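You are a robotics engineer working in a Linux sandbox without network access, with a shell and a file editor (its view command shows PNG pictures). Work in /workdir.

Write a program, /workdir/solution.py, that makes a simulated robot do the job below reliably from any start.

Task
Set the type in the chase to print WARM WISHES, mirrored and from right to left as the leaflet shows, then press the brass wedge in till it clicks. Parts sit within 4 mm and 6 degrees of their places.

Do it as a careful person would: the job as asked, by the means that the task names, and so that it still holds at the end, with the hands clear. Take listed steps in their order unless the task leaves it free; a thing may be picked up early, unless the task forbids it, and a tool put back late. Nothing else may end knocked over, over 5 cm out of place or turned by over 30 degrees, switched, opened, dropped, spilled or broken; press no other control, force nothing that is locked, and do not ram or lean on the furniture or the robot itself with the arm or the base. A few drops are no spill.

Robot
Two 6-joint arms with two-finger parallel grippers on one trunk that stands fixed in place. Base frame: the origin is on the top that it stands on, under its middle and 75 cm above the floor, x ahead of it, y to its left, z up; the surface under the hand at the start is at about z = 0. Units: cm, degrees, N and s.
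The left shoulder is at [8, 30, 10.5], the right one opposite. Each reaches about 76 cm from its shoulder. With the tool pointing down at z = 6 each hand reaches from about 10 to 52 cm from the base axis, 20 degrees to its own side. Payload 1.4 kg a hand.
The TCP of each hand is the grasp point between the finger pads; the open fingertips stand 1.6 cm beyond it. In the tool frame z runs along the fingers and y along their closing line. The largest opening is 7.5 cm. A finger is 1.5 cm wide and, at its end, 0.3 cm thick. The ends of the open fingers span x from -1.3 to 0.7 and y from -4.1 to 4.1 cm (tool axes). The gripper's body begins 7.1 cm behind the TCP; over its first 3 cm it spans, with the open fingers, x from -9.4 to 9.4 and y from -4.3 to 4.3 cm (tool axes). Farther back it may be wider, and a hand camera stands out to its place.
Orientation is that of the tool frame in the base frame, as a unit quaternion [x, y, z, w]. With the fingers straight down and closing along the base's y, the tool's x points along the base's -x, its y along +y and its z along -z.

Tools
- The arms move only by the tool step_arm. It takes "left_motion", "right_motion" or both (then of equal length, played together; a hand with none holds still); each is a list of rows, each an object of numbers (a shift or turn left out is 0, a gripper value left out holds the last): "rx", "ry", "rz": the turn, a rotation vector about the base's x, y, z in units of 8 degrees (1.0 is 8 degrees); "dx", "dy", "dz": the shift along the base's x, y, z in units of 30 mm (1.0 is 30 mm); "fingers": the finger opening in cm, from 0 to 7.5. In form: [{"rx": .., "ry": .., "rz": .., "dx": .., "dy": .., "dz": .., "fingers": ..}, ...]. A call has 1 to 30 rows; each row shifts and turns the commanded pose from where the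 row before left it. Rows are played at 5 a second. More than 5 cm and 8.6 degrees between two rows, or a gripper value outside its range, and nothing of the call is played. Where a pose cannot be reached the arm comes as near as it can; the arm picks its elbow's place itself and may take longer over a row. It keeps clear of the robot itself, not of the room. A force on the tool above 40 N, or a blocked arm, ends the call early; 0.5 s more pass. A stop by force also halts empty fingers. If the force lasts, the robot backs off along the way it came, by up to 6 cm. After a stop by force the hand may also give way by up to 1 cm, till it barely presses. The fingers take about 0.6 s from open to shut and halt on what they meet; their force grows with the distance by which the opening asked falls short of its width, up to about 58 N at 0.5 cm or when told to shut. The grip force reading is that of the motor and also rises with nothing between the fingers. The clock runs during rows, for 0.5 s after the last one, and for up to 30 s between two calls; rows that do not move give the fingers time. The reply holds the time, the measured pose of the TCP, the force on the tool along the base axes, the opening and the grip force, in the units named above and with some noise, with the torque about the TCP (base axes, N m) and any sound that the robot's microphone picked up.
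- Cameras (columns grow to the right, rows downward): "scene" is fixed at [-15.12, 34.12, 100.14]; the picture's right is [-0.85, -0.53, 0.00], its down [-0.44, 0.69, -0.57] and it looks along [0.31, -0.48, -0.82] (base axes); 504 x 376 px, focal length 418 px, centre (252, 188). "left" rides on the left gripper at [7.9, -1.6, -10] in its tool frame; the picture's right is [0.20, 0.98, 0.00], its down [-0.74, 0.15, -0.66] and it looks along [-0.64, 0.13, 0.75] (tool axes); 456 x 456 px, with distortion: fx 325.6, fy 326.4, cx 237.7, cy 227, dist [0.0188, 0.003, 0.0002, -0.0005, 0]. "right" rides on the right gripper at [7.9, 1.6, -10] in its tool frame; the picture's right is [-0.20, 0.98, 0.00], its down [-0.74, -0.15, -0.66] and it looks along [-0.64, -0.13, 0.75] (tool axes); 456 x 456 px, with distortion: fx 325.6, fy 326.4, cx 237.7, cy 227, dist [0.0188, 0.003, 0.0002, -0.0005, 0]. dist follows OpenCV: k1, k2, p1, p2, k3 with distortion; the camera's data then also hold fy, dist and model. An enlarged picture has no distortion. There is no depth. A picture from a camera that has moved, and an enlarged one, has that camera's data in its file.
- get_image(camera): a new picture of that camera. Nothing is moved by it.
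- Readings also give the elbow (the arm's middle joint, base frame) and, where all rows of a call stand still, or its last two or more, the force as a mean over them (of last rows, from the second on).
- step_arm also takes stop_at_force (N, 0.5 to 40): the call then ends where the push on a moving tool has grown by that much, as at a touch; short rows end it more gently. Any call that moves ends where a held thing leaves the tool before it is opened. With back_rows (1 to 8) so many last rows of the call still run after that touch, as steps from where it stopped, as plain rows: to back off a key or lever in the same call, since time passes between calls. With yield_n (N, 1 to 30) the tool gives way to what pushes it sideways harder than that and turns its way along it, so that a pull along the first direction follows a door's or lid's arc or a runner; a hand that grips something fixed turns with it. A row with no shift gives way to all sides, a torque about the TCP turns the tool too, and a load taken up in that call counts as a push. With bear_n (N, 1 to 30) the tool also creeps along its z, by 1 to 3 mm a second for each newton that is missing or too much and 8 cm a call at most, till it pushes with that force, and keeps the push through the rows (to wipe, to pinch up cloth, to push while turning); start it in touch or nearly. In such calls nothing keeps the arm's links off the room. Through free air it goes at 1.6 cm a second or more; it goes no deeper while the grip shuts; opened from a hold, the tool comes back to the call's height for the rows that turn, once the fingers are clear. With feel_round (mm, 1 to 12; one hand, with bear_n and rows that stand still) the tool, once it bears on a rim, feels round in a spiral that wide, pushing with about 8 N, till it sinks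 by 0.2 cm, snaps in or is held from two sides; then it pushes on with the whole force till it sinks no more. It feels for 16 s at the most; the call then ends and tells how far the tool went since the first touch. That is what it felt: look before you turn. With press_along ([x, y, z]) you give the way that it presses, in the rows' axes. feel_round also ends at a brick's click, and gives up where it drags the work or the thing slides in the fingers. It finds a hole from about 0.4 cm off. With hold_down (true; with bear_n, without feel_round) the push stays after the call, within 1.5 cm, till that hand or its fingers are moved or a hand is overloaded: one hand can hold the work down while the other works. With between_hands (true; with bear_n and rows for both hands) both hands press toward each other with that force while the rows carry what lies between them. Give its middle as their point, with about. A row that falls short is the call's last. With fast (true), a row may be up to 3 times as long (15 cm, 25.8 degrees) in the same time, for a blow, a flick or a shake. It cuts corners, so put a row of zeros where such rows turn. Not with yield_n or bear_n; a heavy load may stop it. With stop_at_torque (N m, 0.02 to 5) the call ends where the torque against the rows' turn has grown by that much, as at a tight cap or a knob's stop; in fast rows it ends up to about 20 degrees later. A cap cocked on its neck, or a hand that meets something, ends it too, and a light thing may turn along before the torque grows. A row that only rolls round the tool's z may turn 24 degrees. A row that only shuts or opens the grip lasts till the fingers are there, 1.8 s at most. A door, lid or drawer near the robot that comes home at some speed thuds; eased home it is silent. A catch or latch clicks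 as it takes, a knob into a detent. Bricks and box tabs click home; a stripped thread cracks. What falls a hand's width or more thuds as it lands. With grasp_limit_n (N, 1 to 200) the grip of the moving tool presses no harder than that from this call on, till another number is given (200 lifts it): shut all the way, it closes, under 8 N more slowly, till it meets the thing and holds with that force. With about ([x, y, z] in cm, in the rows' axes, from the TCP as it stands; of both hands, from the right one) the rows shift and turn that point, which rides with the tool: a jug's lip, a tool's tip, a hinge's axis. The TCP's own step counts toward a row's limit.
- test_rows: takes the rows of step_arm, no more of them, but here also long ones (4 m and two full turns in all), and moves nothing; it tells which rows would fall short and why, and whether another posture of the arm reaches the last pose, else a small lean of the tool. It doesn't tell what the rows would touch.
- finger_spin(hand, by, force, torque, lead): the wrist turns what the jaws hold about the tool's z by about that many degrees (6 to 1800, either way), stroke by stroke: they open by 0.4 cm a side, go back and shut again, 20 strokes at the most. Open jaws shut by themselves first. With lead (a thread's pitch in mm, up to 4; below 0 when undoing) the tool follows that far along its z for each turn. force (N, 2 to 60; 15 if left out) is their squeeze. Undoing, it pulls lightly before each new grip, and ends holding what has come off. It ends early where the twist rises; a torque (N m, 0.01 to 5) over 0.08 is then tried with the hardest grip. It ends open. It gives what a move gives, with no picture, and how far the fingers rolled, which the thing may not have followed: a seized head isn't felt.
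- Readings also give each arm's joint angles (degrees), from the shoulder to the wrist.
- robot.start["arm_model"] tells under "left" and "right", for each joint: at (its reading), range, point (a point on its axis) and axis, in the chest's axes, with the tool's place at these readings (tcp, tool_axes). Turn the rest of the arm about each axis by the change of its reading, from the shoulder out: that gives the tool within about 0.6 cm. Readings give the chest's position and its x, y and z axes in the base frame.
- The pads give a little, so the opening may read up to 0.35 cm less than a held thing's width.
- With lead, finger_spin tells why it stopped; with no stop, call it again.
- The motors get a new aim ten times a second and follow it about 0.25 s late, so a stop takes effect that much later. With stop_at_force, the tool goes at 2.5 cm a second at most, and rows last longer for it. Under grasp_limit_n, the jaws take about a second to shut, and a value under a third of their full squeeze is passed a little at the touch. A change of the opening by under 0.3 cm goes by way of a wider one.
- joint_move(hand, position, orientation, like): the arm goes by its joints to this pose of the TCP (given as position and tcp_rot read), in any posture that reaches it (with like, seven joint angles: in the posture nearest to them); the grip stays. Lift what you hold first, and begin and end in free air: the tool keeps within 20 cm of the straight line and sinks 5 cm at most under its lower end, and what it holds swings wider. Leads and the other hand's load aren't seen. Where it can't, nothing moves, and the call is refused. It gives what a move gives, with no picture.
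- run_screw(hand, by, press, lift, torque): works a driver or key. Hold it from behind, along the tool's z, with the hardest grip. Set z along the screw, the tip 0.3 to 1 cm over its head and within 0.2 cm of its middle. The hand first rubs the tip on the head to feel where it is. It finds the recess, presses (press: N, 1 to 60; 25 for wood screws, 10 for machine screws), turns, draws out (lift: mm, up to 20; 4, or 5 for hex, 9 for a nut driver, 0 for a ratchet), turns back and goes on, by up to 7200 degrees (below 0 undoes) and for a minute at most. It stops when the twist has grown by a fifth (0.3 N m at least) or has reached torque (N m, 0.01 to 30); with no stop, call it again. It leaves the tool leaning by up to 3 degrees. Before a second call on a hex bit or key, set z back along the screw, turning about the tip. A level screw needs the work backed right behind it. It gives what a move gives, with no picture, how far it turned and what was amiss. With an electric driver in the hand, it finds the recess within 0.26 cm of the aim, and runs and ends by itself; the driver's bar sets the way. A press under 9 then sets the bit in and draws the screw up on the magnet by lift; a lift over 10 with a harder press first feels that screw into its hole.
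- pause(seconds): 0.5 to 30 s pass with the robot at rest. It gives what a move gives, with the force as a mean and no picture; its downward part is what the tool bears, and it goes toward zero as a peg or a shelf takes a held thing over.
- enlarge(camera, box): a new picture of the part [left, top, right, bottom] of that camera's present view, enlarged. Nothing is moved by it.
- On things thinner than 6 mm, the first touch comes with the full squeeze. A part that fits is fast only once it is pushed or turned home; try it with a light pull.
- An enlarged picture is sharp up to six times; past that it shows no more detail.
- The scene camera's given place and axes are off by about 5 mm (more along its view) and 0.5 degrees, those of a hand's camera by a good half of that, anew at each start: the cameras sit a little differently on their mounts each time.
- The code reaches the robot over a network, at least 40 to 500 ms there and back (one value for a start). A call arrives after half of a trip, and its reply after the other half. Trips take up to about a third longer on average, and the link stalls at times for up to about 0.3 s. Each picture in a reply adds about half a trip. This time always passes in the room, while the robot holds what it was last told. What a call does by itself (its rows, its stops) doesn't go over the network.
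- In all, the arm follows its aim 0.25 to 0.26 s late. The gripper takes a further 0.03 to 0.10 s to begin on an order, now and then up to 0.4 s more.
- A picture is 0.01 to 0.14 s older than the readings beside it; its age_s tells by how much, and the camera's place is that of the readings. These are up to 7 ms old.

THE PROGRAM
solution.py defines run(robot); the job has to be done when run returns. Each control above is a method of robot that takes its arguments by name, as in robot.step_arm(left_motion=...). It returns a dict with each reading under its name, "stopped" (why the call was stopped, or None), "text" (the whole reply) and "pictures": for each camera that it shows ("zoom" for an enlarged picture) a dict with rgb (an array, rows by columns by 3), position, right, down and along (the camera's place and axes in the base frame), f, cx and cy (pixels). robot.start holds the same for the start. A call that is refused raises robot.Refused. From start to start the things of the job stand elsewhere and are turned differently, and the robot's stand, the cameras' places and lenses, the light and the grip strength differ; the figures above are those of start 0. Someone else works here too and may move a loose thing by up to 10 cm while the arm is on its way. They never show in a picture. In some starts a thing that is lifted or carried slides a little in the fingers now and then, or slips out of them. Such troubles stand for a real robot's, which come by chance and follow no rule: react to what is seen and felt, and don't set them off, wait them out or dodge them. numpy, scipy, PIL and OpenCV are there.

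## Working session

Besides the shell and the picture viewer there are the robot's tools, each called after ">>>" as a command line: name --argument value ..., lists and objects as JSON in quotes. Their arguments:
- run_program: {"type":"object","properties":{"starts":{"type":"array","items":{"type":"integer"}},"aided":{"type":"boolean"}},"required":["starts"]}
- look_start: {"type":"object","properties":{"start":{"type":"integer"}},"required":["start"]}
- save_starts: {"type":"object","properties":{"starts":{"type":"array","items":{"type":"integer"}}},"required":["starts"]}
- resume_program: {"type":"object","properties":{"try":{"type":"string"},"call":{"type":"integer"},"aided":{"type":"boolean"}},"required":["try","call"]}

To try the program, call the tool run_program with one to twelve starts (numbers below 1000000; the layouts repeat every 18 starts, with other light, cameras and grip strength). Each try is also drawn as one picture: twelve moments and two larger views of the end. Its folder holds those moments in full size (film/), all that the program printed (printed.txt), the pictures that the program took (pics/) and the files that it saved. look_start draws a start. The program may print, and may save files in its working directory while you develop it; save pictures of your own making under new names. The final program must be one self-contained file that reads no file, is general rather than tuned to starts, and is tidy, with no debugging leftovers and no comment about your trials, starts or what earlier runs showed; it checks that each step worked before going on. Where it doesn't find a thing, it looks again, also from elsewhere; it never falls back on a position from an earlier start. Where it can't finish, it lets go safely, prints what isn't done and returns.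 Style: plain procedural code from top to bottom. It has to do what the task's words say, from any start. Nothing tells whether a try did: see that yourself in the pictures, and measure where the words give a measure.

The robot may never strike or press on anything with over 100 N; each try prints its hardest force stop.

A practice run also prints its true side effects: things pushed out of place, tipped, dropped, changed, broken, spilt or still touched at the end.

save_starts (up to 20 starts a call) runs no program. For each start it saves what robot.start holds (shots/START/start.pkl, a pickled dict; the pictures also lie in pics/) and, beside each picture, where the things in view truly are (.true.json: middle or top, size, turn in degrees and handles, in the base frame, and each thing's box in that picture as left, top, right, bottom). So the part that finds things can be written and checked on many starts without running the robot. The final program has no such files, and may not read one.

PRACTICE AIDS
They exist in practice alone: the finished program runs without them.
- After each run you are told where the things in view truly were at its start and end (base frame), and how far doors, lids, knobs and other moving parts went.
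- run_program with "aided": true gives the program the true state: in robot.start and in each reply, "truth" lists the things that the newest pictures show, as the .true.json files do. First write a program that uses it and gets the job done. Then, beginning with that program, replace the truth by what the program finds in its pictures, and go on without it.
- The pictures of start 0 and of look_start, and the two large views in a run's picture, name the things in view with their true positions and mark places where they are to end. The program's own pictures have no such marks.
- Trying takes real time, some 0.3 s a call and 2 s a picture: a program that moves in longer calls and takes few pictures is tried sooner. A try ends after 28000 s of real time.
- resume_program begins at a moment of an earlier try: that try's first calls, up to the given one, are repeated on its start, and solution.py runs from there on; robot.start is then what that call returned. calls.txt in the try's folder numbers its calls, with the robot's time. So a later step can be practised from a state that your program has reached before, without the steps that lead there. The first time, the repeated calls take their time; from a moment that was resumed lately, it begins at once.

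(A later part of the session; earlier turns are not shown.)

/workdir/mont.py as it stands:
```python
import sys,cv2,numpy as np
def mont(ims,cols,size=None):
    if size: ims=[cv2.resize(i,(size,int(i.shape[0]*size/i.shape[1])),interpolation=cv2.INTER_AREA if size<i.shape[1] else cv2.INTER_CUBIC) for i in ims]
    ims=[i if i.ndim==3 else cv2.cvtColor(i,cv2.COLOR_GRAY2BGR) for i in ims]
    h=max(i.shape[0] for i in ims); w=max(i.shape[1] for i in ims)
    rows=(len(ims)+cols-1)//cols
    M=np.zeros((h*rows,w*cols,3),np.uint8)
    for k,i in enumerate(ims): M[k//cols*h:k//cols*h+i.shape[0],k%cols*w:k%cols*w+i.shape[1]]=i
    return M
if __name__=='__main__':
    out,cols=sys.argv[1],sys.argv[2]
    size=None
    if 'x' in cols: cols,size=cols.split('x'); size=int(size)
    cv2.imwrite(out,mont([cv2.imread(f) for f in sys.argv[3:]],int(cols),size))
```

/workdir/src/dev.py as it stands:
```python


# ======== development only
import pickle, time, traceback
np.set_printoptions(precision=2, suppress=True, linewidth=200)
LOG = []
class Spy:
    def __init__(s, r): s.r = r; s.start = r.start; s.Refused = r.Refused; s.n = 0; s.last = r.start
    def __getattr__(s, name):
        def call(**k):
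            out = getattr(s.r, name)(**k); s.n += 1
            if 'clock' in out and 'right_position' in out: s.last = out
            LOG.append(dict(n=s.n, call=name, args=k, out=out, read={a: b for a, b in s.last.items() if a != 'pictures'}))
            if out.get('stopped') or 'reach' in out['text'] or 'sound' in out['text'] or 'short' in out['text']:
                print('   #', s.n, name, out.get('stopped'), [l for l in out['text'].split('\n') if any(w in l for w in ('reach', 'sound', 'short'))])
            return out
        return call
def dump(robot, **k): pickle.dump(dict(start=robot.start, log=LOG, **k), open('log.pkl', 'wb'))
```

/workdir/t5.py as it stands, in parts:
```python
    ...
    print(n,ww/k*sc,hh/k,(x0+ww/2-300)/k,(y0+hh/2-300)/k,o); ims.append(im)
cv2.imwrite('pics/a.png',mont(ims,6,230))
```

```bash
cd /workdir; ls runs; cat runs/008*/printed.txt | cut -c1-420
```

```text
002_start1
003_start3
004_start3
005_start3
006_start7
007_start3
008_start0
008_start9
   # 1 test_rows None ["right hand would fall short: row 1 (row 1: the arm would meet the robot's body; short by 8.2 cm and 0.0 degrees; no clear posture reaches the last pose from here; it does with the tool turned by [-21.0, 21.0, 1.0] degrees about the base axes)"]
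right hand would fall short: row 1 (row 1: the arm would meet the robot's body; short by 8.2 cm and 0.0 degrees; no clear posture reaches the last pose from here; it does with the tool turned by [-21.0, 21.0, 1.0] degrees about the base axes)
   # 2 test_rows None ["right hand would fall short: row 1 (row 1: the arm would meet the robot's body; short by 2.8 cm and 0.0 degrees; no clear posture reaches the last pose from here; it does with the tool turned by [0.0, 15.0, 0.0] degrees about the base axes)"]
{'stopped': None, 'text': "right hand would fall short: row 1 (row 1: the arm would meet the robot's body; short by 2.8 cm and 0.0 degrees; no clear posture reaches the last pose from here; it does with the tool turned by [0.0, 15.0, 0.0] degrees about the base axes)", 'right hand would fall short': "row 1 (row 1: the arm would meet the robot's body; short by 2.8 cm and 0.0 degrees; no clear posture reaches the last 
   # 3 test_rows None ['every row is in reach']
{'stopped': None, 'text': 'every row is in reach', 'every row is in reach': '', 'truth': [{'name': 'type chase', 'centre': [26.5, -24.7, 0.9], 'size': [25.7, 8.0, 1.8], 'yaw': -90.0, 'tilt': 0, 'foot_top_z': [0.0, 1.8]}, {'name': 'letter w block', 'centre': [27.0, 6.3, 1.6], 'size': [2.5, 2.6, 2.3], 'yaw': -135.0, 'tilt': 0, 'foot_top_z': [0.4, 2.7]}, {'name': 'letter a block', 'centre': [10.8, -54.7, 1.2], 'size': [
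snowflake block 0 -14 True [[ 42.53   0.1  117.83  72.48  80.59  41.67]] [3.28] [-0.16  0.11 -0.05  0.36 -0.01  0.07] 2.4024977684020996
snowflake block 60 -14 True [[65.98 16.35 99.31 78.26 88.56  5.79]] [3.28] [ 0.34 -0.09  0.06 -0.25 -0.2   0.19] 6.130155086517334
snowflake block 7.0 0 True [[ 64.07 -17.16 124.8   72.36  90.    57.06]] [4.88] [-0.09 -0.12 -0.09  0.13 -0.22 -0.91] 9.422448635101318
snowflake block 97.0 0 True [[ 74.32  -9.07 118.64  70.43  90.   -22.69]] [3.96] [ 0.06  0.18  0.09  0.09 -0.08  1.09] 13.167467832565308
snowflake block 187.0 0 True [[  85.54  -16.04  124.01   72.02   90.   -101.46]] [1.69] [-0.19 -0.24 -0.07 -0.46 -0.03  0.  ] 17.26650905609131
snowflake block -38.0 0 True [[ 66.64 -23.49 128.83  74.66  90.   104.63]] [1.75] [ 0.07  0.06  0.   -0.54  0.55 -0.91] 24.07761287689209
snowflake block 52.0 0 True [[ 67.69 -11.48 120.59  70.88  90.    15.68]] [4.88] [ 0.03  0.33  0.01  0.26 -0.    0.56] 27.993810653686523
brass wedge 120 -14 True [[ 46.3   40.23  63.15  80.62 103.43 -73.23]] [3.28] [ 0.11 -0.36 -0.06 -0.65 -0.23 -0.07] 31.673712491989136
brass wedge -18.0 30 True [[ 46.27   4.46 110.2   51.27 116.77  60.9 ]] [3.13] [ 0.   -0.03  0.21  0.38 -0.75 -0.71] 36.59249305725098
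brass wedge 72.0 30 True [[  8.15   9.36 104.67  51.7   63.33 -60.46]] [3.13] [ 0.02  0.07 -0.11 -0.17 -0.17  0.65] 40.745206117630005
brass wedge 27.0 30 True [[ 25.36 -10.1  125.76  34.35  89.18  -1.43]] [3.13] [-0.22  0.12 -0.   -0.19 -0.23 -0.25] 44.25701832771301
brass wedge 117.0 0 True [[ 32.65  34.78  64.82  80.4   90.   -84.35]] [2.73] [ 0.05  0.12 -0.09 -0.41 -0.02  0.5 ] 48.03125476837158
   # 1 test_rows None ["right hand would fall short: row 1 (row 1: the arm would meet the robot's body; short by 8.2 cm and 0.0 degrees; no clear posture reaches the last pose from here; it does with the tool turned by [-21.0, 21.0, 1.0] degrees about the base axes)"]
right hand would fall short: row 1 (row 1: the arm would meet the robot's body; short by 8.2 cm and 0.0 degrees; no clear posture reaches the last pose from here; it does with the tool turned by [-21.0, 21.0, 1.0] degrees about the base axes)
   # 2 test_rows None ["right hand would fall short: row 1 (row 1: the arm would meet the robot's body; short by 2.8 cm and 0.0 degrees; no clear posture reaches the last pose from here; it does with the tool turned by [0.0, 15.0, 0.0] degrees about the base axes)"]
{'stopped': None, 'text': "right hand would fall short: row 1 (row 1: the arm would meet the robot's body; short by 2.8 cm and 0.0 degrees; no clear posture reaches the last pose from here; it does with the tool turned by [0.0, 15.0, 0.0] degrees about the base axes)", 'right hand would fall short': "row 1 (row 1: the arm would meet the robot's body; short by 2.8 cm and 0.0 degrees; no clear posture reaches the last 
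   # 3 test_rows None ['every row is in reach']
{'stopped': None, 'text': 'every row is in reach', 'every row is in reach': '', 'truth': [{'name': 'type chase', 'centre': [30.5, -22.2, 0.9], 'size': [25.7, 8.0, 1.8], 'yaw': -87.0, 'tilt': 0, 'foot_top_z': [0.0, 1.8]}, {'name': 'letter w block', 'centre': [43.6, 4.3, 1.2], 'size': [2.5, 2.6, 2.3], 'yaw': -120.0, 'tilt': 0, 'foot_top_z': [0.0, 2.3]}, {'name': 'letter a block', 'centre': [18.9, -25.0, 1.2], 'size': [
snowflake block -60 -14 True [[35.15 22.77 90.15 65.8  76.06 95.32]] [3.28] [-0.17  0.22 -0.19  0.19  0.36 -0.03] 2.618065595626831
snowflake block 151.0 0 True [[ 58.14  38.67  58.51  82.82  90.   -92.85]] [4.88] [ 0.08 -0.07  0.22 -0.16  0.28  0.32] 9.066546440124512
snowflake block 331.0 0 True [[48.72 32.14 69.01 78.85 90.   77.72]] [4.88] [ 0.23 -0.24  0.05  0.08 -0.14 -0.76] 14.356300830841064
snowflake block 331.0 30 True [[ 73.84  34.75  68.97  83.59 119.17 104.76]] [3.13] [-0.13  0.13 -0.24 -0.9  -0.17  0.52] 17.01294994354248
snowflake block 421.0 30 True [[ 46.44  -4.53 120.84  34.48  82.78 -12.67]] [3.13] [ 0.04 -0.06  0.15 -0.03  0.12  0.03] 20.54062056541443
brass wedge 120 -14 True [[ 47.12  30.94  78.13  75.13 103.37 -72.38]] [3.28] [-0.03  0.02 -0.   -0.57 -0.53  0.07] 23.861876964569092
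brass wedge 118.0 0 True [[ 32.27  25.32  79.26  75.42  90.   -85.73]] [4.88] [0.11 0.04 0.21 0.53 0.22 0.01] 26.223821878433228
brass wedge 298.0 0 True [[21.94 18.16 89.19 72.65 90.   83.94]] [4.88] [-0.18 -0.17 -0.18  0.39 -0.24 -0.56] 30.954459190368652
brass wedge 388.0 0 True [[25.09 29.35 73.3  77.36 90.   -2.9 ]] [2.38] [-0.01  0.13 -0.13 -0.17  0.19  0.71] 35.607813596725464
brass wedge 388.0 30 True [[ 22.74 -18.34 131.84  36.6   87.38  -4.55]] [3.13] [ 0.03 -0.04  0.03  0.55 -0.47 -0.41] 38.09053897857666
```

```bash
cd /workdir
cat > ex.py <<'E'
import pickle,sys,cv2,glob
from mont import mont
def load(run):
    return pickle.load(open(glob.glob(f'/workdir/runs/{run}*/log.pkl')[0],'rb'))
def pic(l): return list(l['out']['pictures'].values())[0]
if __name__=='__main__':
    L=[l for l in load(sys.argv[1])['log'] if l['out'].get('pictures')]; idx=eval(sys.argv[2])
    L=[l for l in L if l['n'] in idx]
    ims=[pic(l)['rgb'][:,:,::-1].copy() for l in L]
    for l,m in zip(L,ims): cv2.putText(m,str(l['n']),(3,24),0,0.9,(0,255,255),2)
    cv2.imwrite('pics/a.png',mont(ims,int(sys.argv[3]),int(sys.argv[4]) if len(sys.argv)>4 else None))
E
python3 - <<'E'
from ex import *
ims=[]
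for r in ('008_start0','008_start9'):
    for l in load(r)['log']:
        if 'tag' in l:
            m=pic(l)['rgb'][60:-60,60:-60,::-1].copy(); cv2.putText(m,r[-1]+':'+str(l['n']),(3,24),0,0.8,(0,255,255),2); ims.append(m)
cv2.imwrite('pics/a.png',mont(ims,6,250))
E
```

```text
(no output)
```

View /workdir/pics/a.png

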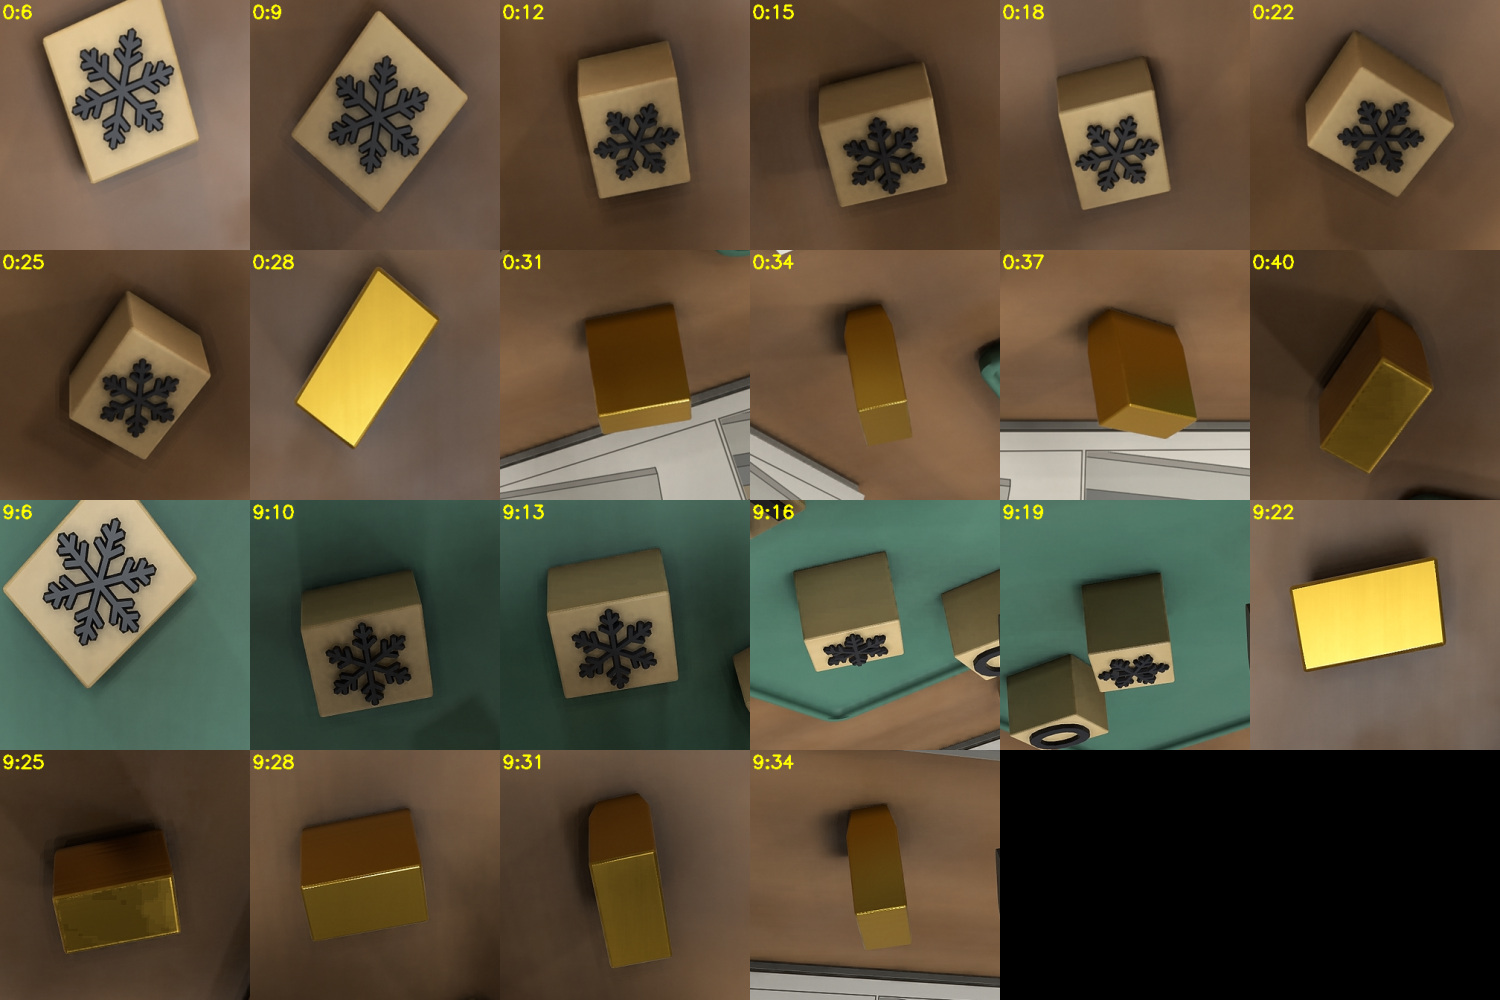

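```bash
cd /workdir && ls -la && cat src/a_head.py
```

```text
total 108
drwxr-xr-x  7 agent agent  4096 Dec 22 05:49 .
drwxr-xr-x 22 root  root   4096 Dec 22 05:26 ..
-rw-r--r--  1 agent agent  5449 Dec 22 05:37 edge0.py
-rw-r--r--  1 agent agent   597 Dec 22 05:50 ex.py
-rw-r--r--  1 agent agent  2900 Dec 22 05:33 kin.py
-rw-r--r--  1 agent agent   726 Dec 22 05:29 lst.py
-rw-r--r--  1 agent agent   759 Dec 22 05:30 mont.py
drwxr-xr-x  2 agent agent  4096 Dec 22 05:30 pics
-rw-r--r--  1 agent agent  1520 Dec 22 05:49 prog.py
drwxr-xr-x 10 agent agent  4096 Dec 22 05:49 runs
drwxr-xr-x 20 agent agent  4096 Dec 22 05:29 shots
-rw-r--r--  1 agent agent 19367 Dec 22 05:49 solution.py
drwxr-xr-x  2 agent agent  4096 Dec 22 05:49 src
drwxr-xr-x  3 agent agent  4096 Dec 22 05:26 start0
-rw-r--r--  1 agent agent  2390 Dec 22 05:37 t1.pkl
-rw-r--r--  1 agent agent   788 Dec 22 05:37 t1.py
-rw-r--r--  1 agent agent  2390 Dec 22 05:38 t2.py
-rw-r--r--  1 agent agent   661 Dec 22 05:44 t3.py
-rw-r--r--  1 agent agent  3686 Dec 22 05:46 t4.pkl
-rw-r--r--  1 agent agent  1751 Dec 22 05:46 t4.py
-rw-r--r--  1 agent agent  1729 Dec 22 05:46 t5.py
"""Set WARM * WISHES in the type chase, mirrored from the START end, and press the wedge home.

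Lengths are in cm, angles in degrees unless a name says otherwise. A pose is a 4 x 4 matrix.
A block's frame has its origin under its middle, x to the right of its mirrored glyph and y to the
glyph's top. The chase's frame has its origin under its middle, x toward START and y like a set block.
"""
import cv2
import numpy as np
from scipy.spatial.transform import Rotation

HANDS = ("right", "left")
LINE = "WARM*WISHES"
WEDGE = "wedge"
X, Y, Z = np.eye(3)

# Blocks: widths, and the glyphs' outlines (holes after a slash) in tenths of a mm.
WIDTH = {"W": 2.5, "A": 2.0, "R": 1.7, "M": 2.3, "*": 2.2, "I": 1.0, "S": 1.5, "H": 1.8, "E": 1.4,
         "O": 2.1, "N": 1.9, "T": 1.6, WEDGE: 1.4}
DEPTH, BODY, FACE, WEDGE_TOP = 2.6, 2.15, 2.3, 3.2
GLYPHS = {
    "W": "-105 100 -66 -100 -26 -100 0 50 27 -100 66 -100 105 100 73 100 46 -50 19 100 -19 100 -45 -50 -72 100",
    "A": "-21 100 -80 -100 -45 -100 -30 -48 30 -48 45 -100 80 -100 21 100 / 0 62 23 -17 -23 -17",
    "R": "-25 100 -46 87 -58 62 -58 28 -48 2 -27 -14 -64 -100 -31 -100 2 -23 34 -23 34 -100 64 -100 64 100"
         " / -15 69 34 69 34 8 -12 8 -28 22 -28 55",
    "M": "-95 100 -95 -100 -62 -100 -62 55 -17 -100 17 -100 62 55 62 -100 95 -100 95 100 43 100 0 -45 -43 100",
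    "I": "-19 100 -19 -100 19 -100 19 100",
    "S": "-20 100 -44 82 -52 50 -27 45 -20 62 -10 69 8 69 20 60 23 44 16 30 -17 18 -40 3 -53 -25 -55 -55"
         " -46 -82 -22 -100 20 -100 46 -79 55 -47 29 -38 22 -58 8 -68 -12 -67 -25 -52 -25 -32 -14 -17"
         " 16 -7 40 8 50 35 49 62 40 85 18 100",
    "H": "-69 100 -69 -100 -37 -100 -37 -13 37 -13 37 -100 69 -100 69 100 37 100 37 19 -37 19 -37 100",
    "E": "-45 100 -45 69 24 69 24 19 -40 19 -40 -13 24 -13 24 -69 -50 -69 -50 -100 50 -100 50 100",
    "O": "-22 100 -65 72 -85 22 -85 -22 -65 -72 -22 -100 22 -100 65 -72 85 -22 85 22 65 72 22 100"
         " / -15 69 15 69 43 46 53 0 43 -46 15 -69 -15 -69 -43 -46 -53 0 -43 46",
    "N": "75 100 31 100 -43 -48 -43 100 -75 100 -75 -100 -32 -100 43 48 43 -100 75 -100",
    "T": "-60 100 -60 68 -16 68 -16 -100 16 -100 16 68 60 68 60 100",
}

# The chase: half sizes of plate, rails and channel, and the heights of the channel's floor and the rails.
PLATE, RAILS, CHANNEL = (12.85, 4.0), (12.35, 2.36), (11.15, 1.36)
FLOOR, RAIL_TOP = 0.9, 1.8

# The gripper as balls in the tool frame: x, y (for a finger, outward from its pad), z and radius.
FINGER_BALLS = np.array([
    [0.45, 0.15, 1.35, 0.27], [-0.1, 0.15, 1.35, 0.27], [0.35, 0.2, 0.7, 0.38], [-0.5, 0.2, 0.7, 0.38],
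    [0.25, 0.3, -0.2, 0.5], [-1.0, 0.3, -0.2, 0.5], [0.1, 0.5, -1.6, 0.7], [-1.9, 0.5, -1.6, 0.7],
    [-0.1, 0.9, -3.6, 1.0], [-3.5, 0.9, -3.3, 1.0], [-0.3, 1.3, -6.0, 1.4], [-5.6, 1.3, -5.3, 1.3],
    [-8.3, 1.3, -6.2, 1.4]])
PALM_BALLS = np.array([
    [-0.6, -3.4, -7.5, 1.5], [-0.6, 3.4, -7.5, 1.5], [-8.2, -3.4, -7.5, 1.5], [-8.2, 3.4, -7.5, 1.5],
    [-7.6, 0, -9.5, 2.3], [-4.4, 0, -11.5, 3.2], [-4.4, 0, -16.4, 3.6]])
TIP = 1.6
CRUISE = 5.0


class Stuck(Exception):
    """The job cannot go on."""


# ---------------------------------------------------------------- poses

def frame(turn=None, place=(0, 0, 0)):
    turn = np.eye(3) if turn is None else np.asarray(turn)
    pose = np.zeros(turn.shape[:-2] + (4, 4))
    pose[..., :3, :3], pose[..., :3, 3], pose[..., 3, 3] = turn, place, 1
    return pose


def shift(x=0.0, y=0.0, z=0.0):
    return frame(None, (x, y, z))


def spin(axis, degrees):
    """The turn about a unit axis through the origin; degrees may be an array."""
    angle = np.radians(degrees)[..., None, None]
    cross = np.cross(np.eye(3), axis)
    return frame(np.eye(3) + np.sin(angle) * cross + (1 - np.cos(angle)) * (cross @ cross))


def inverse(pose):
    return np.linalg.inv(pose)


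def carry(pose, points):
    return np.asarray(points) @ np.swapaxes(pose[..., :3, :3], -1, -2) + (
        pose[..., None, :3, 3] if pose.ndim > 2 else pose[:3, 3])


def unit(vectors):
    return vectors / (np.linalg.norm(vectors, axis=-1, keepdims=True) + 1e-12)


def difference(goal, pose):
    """The shift and the rotation vector, in the base's axes, that take pose to goal."""
    turn = Rotation.from_matrix(goal[:3, :3] @ pose[:3, :3].T).as_rotvec(degrees=True)
    return np.r_[goal[:3, 3] - pose[:3, 3], turn]


def offset(step):
    return frame(Rotation.from_rotvec(step[3:], degrees=True).as_matrix(), step[:3])


def raised(pose, height):
    return shift(z=height) @ pose


def heading(pose):
    return np.degrees(np.arctan2(pose[1, 0], pose[0, 0]))


def tilt(pose):
    return np.degrees(np.arccos(np.clip(pose[2, 2], -1, 1)))


def pointing_down(place, yaw=0.0, lean=0.0):
    """A tool pose. At yaw 0 the camera is on the robot's side; a positive lean tips the hand toward it."""
    return shift(*place) @ spin(Z, yaw) @ spin(Y, 180.0 - lean)
```

```bash
cd /workdir && cat src/b_arm.py src/dev.py prog.py
```

```text
# ---------------------------------------------------------------- the arms

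def arm_from(start, hand):
    """An arm's joints and its outline as balls, both in the posture of the start."""
    model, chest = start["arm_model"][hand], np.array(start["chest position"])
    used = [j for j, (low, high) in enumerate(model["range"]) if high > low]
    points, axes = np.array(model["point"])[used] + chest, unit(np.array(model["axis"])[used])
    tool = frame(np.array(model["tool_axes"]).T, model["tcp"] + chest)
    tool[:3, :3] = Rotation.from_matrix(tool[:3, :3]).as_matrix()
    wrist = carry(tool, PALM_BALLS[-1, :3])
    motor = wrist + 6.4 * unit(points[4] - wrist)
    balls = [(0, points[0] * [1, 1, 0] + 3 * Z, 4.2), (0, points[1], 4.2)]
    balls += [(1, points[1] + t * (points[2] - points[1]), r) for t, r in ((.25, 3.6), (.5, 3.6), (.75, 4), (1, 5.5))]
    balls += [(2, points[2] + t * (points[3] - points[2]), 4.5) for t in (.25, .5, .75, 1)]
    balls += [(3, motor, 4.4), (3, (motor + points[3]) / 2, 4.0)]
    lens = carry(inverse(tool), start["pictures"][hand]["position"])
    palm = np.vstack([PALM_BALLS, np.r_[lens + [0.8, 0, -0.9], 1.8], np.r_[lens * [0.5, 0.7, 1.1], 1.2]])
    return {"used": used, "at": np.array(model["at"])[used], "range": np.array(model["range"])[used],
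            "points": points, "axes": axes, "tool": tool, "balls": balls, "palm": palm,
            "slack": np.zeros(6), "mount": np.eye(4), "sightings": [], "held": None}


def links(arm, joints):
    """How far each link has moved from the posture of the start."""
    moved, chain = np.eye(4), []
    for j in range(6):
        turn = spin(arm["axes"][j], joints[..., j] - arm["at"][j])
        turn[..., :3, 3] = arm["points"][j] - turn[..., :3, :3] @ arm["points"][j]
        moved = moved @ turn
        chain.append(moved)
    return chain


def tool_at(arm, joints):
    return links(arm, joints)[5] @ arm["tool"]


def joints_for(arm, poses):
    """The joint angles for tool poses, and how many degrees they stay inside their ranges (-1: no reach)."""
    poses = np.asarray(poses).reshape(-1, 4, 4)
    on_roll = arm["points"][5] + np.outer([0, 15], arm["axes"][5])
    goal = carry(poses @ inverse(arm["tool"]), on_roll)
    reach, rest = goal[:, 0] - arm["points"][0], on_roll[0] - arm["points"][0]
    joints = np.tile(arm["at"], (len(poses), 1))
    swing = np.arctan2(reach[:, 1], reach[:, 0]) - np.arctan2(rest[1], rest[0])
    joints[:, 0] += np.degrees(swing) * arm["axes"][0, 2]
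    for _ in range(16):
        chain = links(arm, joints)
        here = carry(chain[4], on_roll)
        miss = (goal - here).reshape(-1, 6, 1)
        lever = np.stack([np.cross((chain[j][:, :3, :3] @ arm["axes"][j])[:, None],
                                   here - carry(chain[j], arm["points"][j:j + 1])).reshape(-1, 6)
                          for j in range(5)], axis=1)
        step = np.degrees(np.linalg.solve(lever @ lever.swapaxes(1, 2) + 0.3 * np.eye(5), lever @ miss)[..., 0])
        joints[:, :5] += step / np.maximum(1, np.abs(step).max(1, keepdims=True) / 20)
    tools = tool_at(arm, joints)
    along = np.sign(arm["axes"][5] @ arm["tool"][:3, 2])
    roll = np.arctan2((poses[:, :3, 0] * tools[:, :3, 1]).sum(1), (poses[:, :3, 0] * tools[:, :3, 0]).sum(1))
    joints[:, 5] = (joints[:, 5] + along * np.degrees(roll) + 180) % 360 - 180
    read = joints - arm["slack"]
    spare = np.minimum(read - arm["range"][:, 0], arm["range"][:, 1] - read).min(1)
    return joints, np.where(np.abs(miss).max((1, 2)) < 0.03, spare, -1.0)


def read_pose(job, hand):
    now = job["now"]
    return frame(Rotation.from_quat(now[hand + "_tcp_rot"]).as_matrix(), now[hand + "_position"])


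def read_joints(job, hand):
    return np.array(job["now"][hand + "_joint angles"])[job[hand]["used"]]


def true_joints(job, hand):
    return read_joints(job, hand) + job[hand]["slack"]


def correction(arm, joints):
    """What takes the tool's pose as read at these joint readings to its true pose."""
    return tool_at(arm, joints + arm["slack"]) @ inverse(tool_at(arm, joints))


def true_pose(job, hand):
    return correction(job[hand], read_joints(job, hand)) @ read_pose(job, hand)


def opening(job, hand):
    return job["now"][hand + "_gripper_width"]


# ---------------------------------------------------------------- room to move

def outline(arm, joints, width, load=None):
    """Centres and radii of the balls that cover an arm, its fingers and, as the last ones, its load."""
    chain = links(arm, np.atleast_2d(joints))
    fingers = [(FINGER_BALLS + [0, width / 2, 0, 0]) * [1, side, 1, 1] for side in (1, -1)]
    hand = np.vstack([arm["palm"]] + fingers + ([] if load is None else [np.r_[load[:3, 3] + 1.3 * load[:3, 2], 1.6]]))
    centres = [carry(chain[link], centre[None]) for link, centre, _ in arm["balls"]]
    centres.append(carry(chain[5] @ arm["tool"], hand[:, :3]))
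    return np.concatenate(centres, axis=1), np.r_[[ball[2] for ball in arm["balls"]], hand[:, 3]]


def gap_between(centres, radii, others, other_radii):
    squares = ((centres ** 2).sum(-1)[..., None] + (others ** 2).sum(-1)[..., None, :]
               - 2 * centres @ np.swapaxes(others, -1, -2))
    return (np.sqrt(np.maximum(squares, 0)) - radii[:, None] - other_radii).min((-1, -2))


def room_gap(job, hand, joints, width, load=None, other_arm=True):
    """The least distance from the arm to walls, leaflets, the mast, the other arm and its own foot."""
    centres, radii = outline(job[hand], joints, width, load)
    far, far_radii = centres[:, 6:], radii[6:]
    gaps = [gap_between(centres[:, 10:], radii[10:], centres[:, :5], radii[:5])]
    mast = np.hypot(centres[..., 0], centres[..., 1]) - np.interp(centres[..., 2] - radii, [4, 12], [5.2, 2.8])
    gaps.append((mast - radii).min(1))
    other = HANDS[hand == "right"]
    balls, other_radii = outline(job[other], true_joints(job, other), opening(job, other))
    count = len(other_radii) if other_arm else 3
    gaps.append(gap_between(centres, radii, balls[0, :count], other_radii[:count]) - 0.5)
    for normal, distance in job["walls"]:
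        gaps.append((distance - centres[:, 4:, :2] @ normal - radii[4:]).min(1))
    for board in job["boards"]:
        local = carry(inverse(board["pose"]), far)
        front = -local[..., 0] * np.cos(np.radians(BOARD_LEAN)) + local[..., 2] * np.sin(np.radians(BOARD_LEAN))
        outside = np.stack([front, np.abs(local[..., 1]) - board["half"], local[..., 2] - BOARD_HEIGHT], axis=-1)
        gaps.append((np.linalg.norm(np.maximum(outside, 0), axis=-1) - far_radii).min(1))
    return np.min(gaps, axis=0)


def table_gap(job, hand, joints, width, boxes, ground=0.0):
    """The least distance from the hand to the ground and to boxes, given as (pose, low corner, high corner)."""
    centres, radii = outline(job[hand], joints, width)
    centres, radii = centres[:, 10:], radii[10:]
    gaps = [(centres[..., 2] - ground - radii).min(1)]
    for pose, low, high in boxes:
        local = carry(inverse(pose), centres)
        gaps.append((np.linalg.norm(local - np.clip(local, low, high), axis=-1) - radii).min(1))
    return np.min(gaps, axis=0)


def cruise_gap(job, hand, joints):
    """Like room_gap for the hand as it is now, which must also stay above all that lies on the table."""
    held, width = job[hand]["held"], opening(job, hand)
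    load = None if held is None else held["in_hand"]
    centres, radii = outline(job[hand], joints, width, load)
    above = (centres[:, 6:, 2] - radii[6:]).min(1) - CRUISE + 1.5
    return np.minimum(room_gap(job, hand, joints, width, load), above)


def between(start, goal, degrees):
    return np.linspace(start, goal, int(np.abs(goal - start).max() / degrees) + 2)


def plan_way(job, hand, goal):
    """Joint postures that lead from the present one to goal with room to spare, or None."""
    arm, start = job[hand], true_joints(job, hand)
    ends = cruise_gap(job, hand, np.array([start, goal]))

    def free(*stations):
        way = np.vstack([between(a, b, 3) for a, b in zip(stations, stations[1:])])
        gone, left = (np.abs(way - end).max(1) for end in (start, goal))
        needed = np.minimum(1.5, np.minimum(ends[0] - 0.2 + 0.04 * gone, ends[1] - 0.2 + 0.04 * left))
        return (cruise_gap(job, hand, way) >= needed).all()

    if free(start, goal):
        return [start, goal]
    chance = np.random.default_rng(0)
    for spread in (8, 16, 30, 45):
        vias = start + (goal - start) * np.sort(chance.random((150, 2, 1)), axis=1)
        vias += (chance.normal(size=(150, 1, 6)) + 0.5 * chance.normal(size=(150, 2, 6))) * spread * 0.8
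        vias = np.clip(vias, arm["range"][:, 0] + arm["slack"] + 4, arm["range"][:, 1] + arm["slack"] - 4)
        vias[..., 4] = np.clip(vias[..., 4], 40, 140)
        vias = vias[(cruise_gap(job, hand, vias.reshape(-1, 6)).reshape(-1, 2) > 1.5).all(1)]
        detour = sum(np.linalg.norm(b - a, axis=-1) for a, b in
                     ((start, vias[:, 0]), (vias[:, 0], vias[:, 1]), (vias[:, 1], goal)))
        for first, second in vias[np.argsort(detour)][:60]:
            if free(start, first, second, goal):
                return [start, first, second, goal]
    return None


# ---------------------------------------------------------------- moving

def play(job, hand, steps, fingers=None, **options):
    """Run steps (shift in cm, turn in degrees) as rows. Returns whether the robot stopped them."""
    names = ("dx", "dy", "dz", "rx", "ry", "rz")
    rows = [dict(zip(names, (np.asarray(step) / [3, 3, 3, 8, 8, 8]).tolist())) for step in steps]
    if fingers is not None:
        rows[0]["fingers"] = float(fingers)
    for first in range(0, len(rows), 30):
        job["now"] = job["robot"].step_arm(**{hand + "_motion": rows[first:first + 30]}, **options)
        if job["now"]["stopped"]:
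            return True
    return False


def set_fingers(job, hand, width, **options):
    play(job, hand, np.zeros((3, 6)), width, **options)


def move(job, hand, goal, pace=1.5, **options):
    """Go straight to a true pose, by at most pace cm a row. Returns whether the robot stopped it."""
    arm = job[hand]
    joints, spare = joints_for(arm, goal)
    read = joints[0] - arm["slack"] if spare[0] > -1 else read_joints(job, hand)
    step = difference(inverse(correction(arm, read)) @ goal, read_pose(job, hand))
    count = int(max(np.linalg.norm(step[:3]) / pace, np.linalg.norm(step[3:]) / 5)) + 1
    return play(job, hand, [step / count] * count, **options)


def is_at(job, hand, goal, cm, degrees):
    miss = difference(goal, true_pose(job, hand))
    return np.linalg.norm(miss[:3]) < cm and np.linalg.norm(miss[3:]) < degrees


def settle(job, hand, goal, cm=0.3, degrees=2.0, tries=3):
    """Correct the pose until the readings agree with goal."""
    for _ in range(tries):
        if is_at(job, hand, goal, cm, degrees) or move(job, hand, goal):
            break
    return is_at(job, hand, goal, cm, degrees)


def travel(job, hand, goal, fingers=None):
    """Take the hand through free air to a true pose. Returns whether it got there."""
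    arm = job[hand]
    joints, spare = joints_for(arm, goal)
    way = plan_way(job, hand, joints[0]) if spare[0] > 0 else None
    if way is None:
        return False
    postures = np.vstack([between(a, b, 0.7) for a, b in zip(way, way[1:])])
    poses = tool_at(arm, postures - arm["slack"])
    steps, last = [], read_pose(job, hand)
    for index, pose in enumerate(poses):
        step = difference(pose, last)
        ease = min(1.0, 0.35 + 0.05 * min(index, len(poses) - index))
        if np.linalg.norm(step[:3]) > 2.6 * ease or np.linalg.norm(step[3:]) > 6 * ease or index == len(poses) - 1:
            steps.append(step)
            last = pose
    return not play(job, hand, steps, fingers) and (is_at(job, hand, goal, 0.6, 3) or
                                                    is_at(job, hand, goal, 3, 10) and settle(job, hand, goal, 0.6, 3))




# ======== development only
import pickle, time, traceback
np.set_printoptions(precision=2, suppress=True, linewidth=200)
LOG = []
class Spy:
    def __init__(s, r): s.r = r; s.start = r.start; s.Refused = r.Refused; s.n = 0; s.last = r.start
    def __getattr__(s, name):
        def call(**k):
            out = getattr(s.r, name)(**k); s.n += 1
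            if 'clock' in out and 'right_position' in out: s.last = out
            LOG.append(dict(n=s.n, call=name, args=k, out=out, read={a: b for a, b in s.last.items() if a != 'pictures'}))
            if out.get('stopped') or 'reach' in out['text'] or 'sound' in out['text'] or 'short' in out['text']:
                print('   #', s.n, name, out.get('stopped'), [l for l in out['text'].split('\n') if any(w in l for w in ('reach', 'sound', 'short'))])
            return out
        return call
def dump(robot, **k): pickle.dump(dict(start=robot.start, log=LOG, **k), open('log.pkl', 'wb'))
BOARD_LEAN, BOARD_HEIGHT = 15, 30
def run(robot):
    robot=Spy(robot); t0=time.time()
    job={'robot':robot,'now':robot.start,'walls':[(np.array([0,-1.]),66)],'boards':[{'pose':shift(48,-20),'half':22}]}
    for h in HANDS: job[h]=arm_from(robot.start,h)
    tr=robot.start['truth']; tr=tr['things'] if isinstance(tr,dict) else tr; tr={t['name']:t for t in tr}
    def pic(h,box):
        return robot.enlarge(camera=h,box=[int(b) for b in box])['pictures']['zoom']
    h='right'
    print(robot.test_rows(right_motion=[{'dx':-9,'dz':-3}])['text'])
    print(robot.test_rows(right_motion=[{'dx':-11,'dy':9,'dz':-3}]))
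    print(robot.test_rows(right_motion=[{'dx':-2}]))
    for name in ('snowflake block','brass wedge'):
        c=np.array(tr[name]['centre']); yaw=tr[name]['yaw']
        for y,lean,off in [(y,-14,0) for y in (0,60,120,-60)]+[(yaw+a,l,o) for a in (0,90,180,270,45,135) for l,o in ((0,9),(30,22))]:
            T=pointing_down([0,0,0],y,lean); fw=-T[:3,0]*[1,1,0]
            T[:3,3]=np.r_[c[:2],20 if lean<20 else 13]-T[:3,:3]@[7.9,1.6,-10]-unit(fw)*off
            q,sp=joints_for(job[h],T); g=cruise_gap(job,h,q)
            if sp[0]<3 or g[0]<1: continue
            ok=travel(job,h,T); print(name,y,lean,ok,q,g,difference(T,read_pose(job,h)),time.time()-t0)
            p=pic(h,[0,0,456,456]); C=(c-p['position'])@np.array([p['right'],p['down'],p['along']]).T; u=C[:2]/C[2]*p['f']+[p['cx'],p['cy']]
            pic(h,np.clip(np.r_[u-65,u+65],0,456)); LOG[-1]['tag']=(name,c,yaw)
    dump(robot)
```

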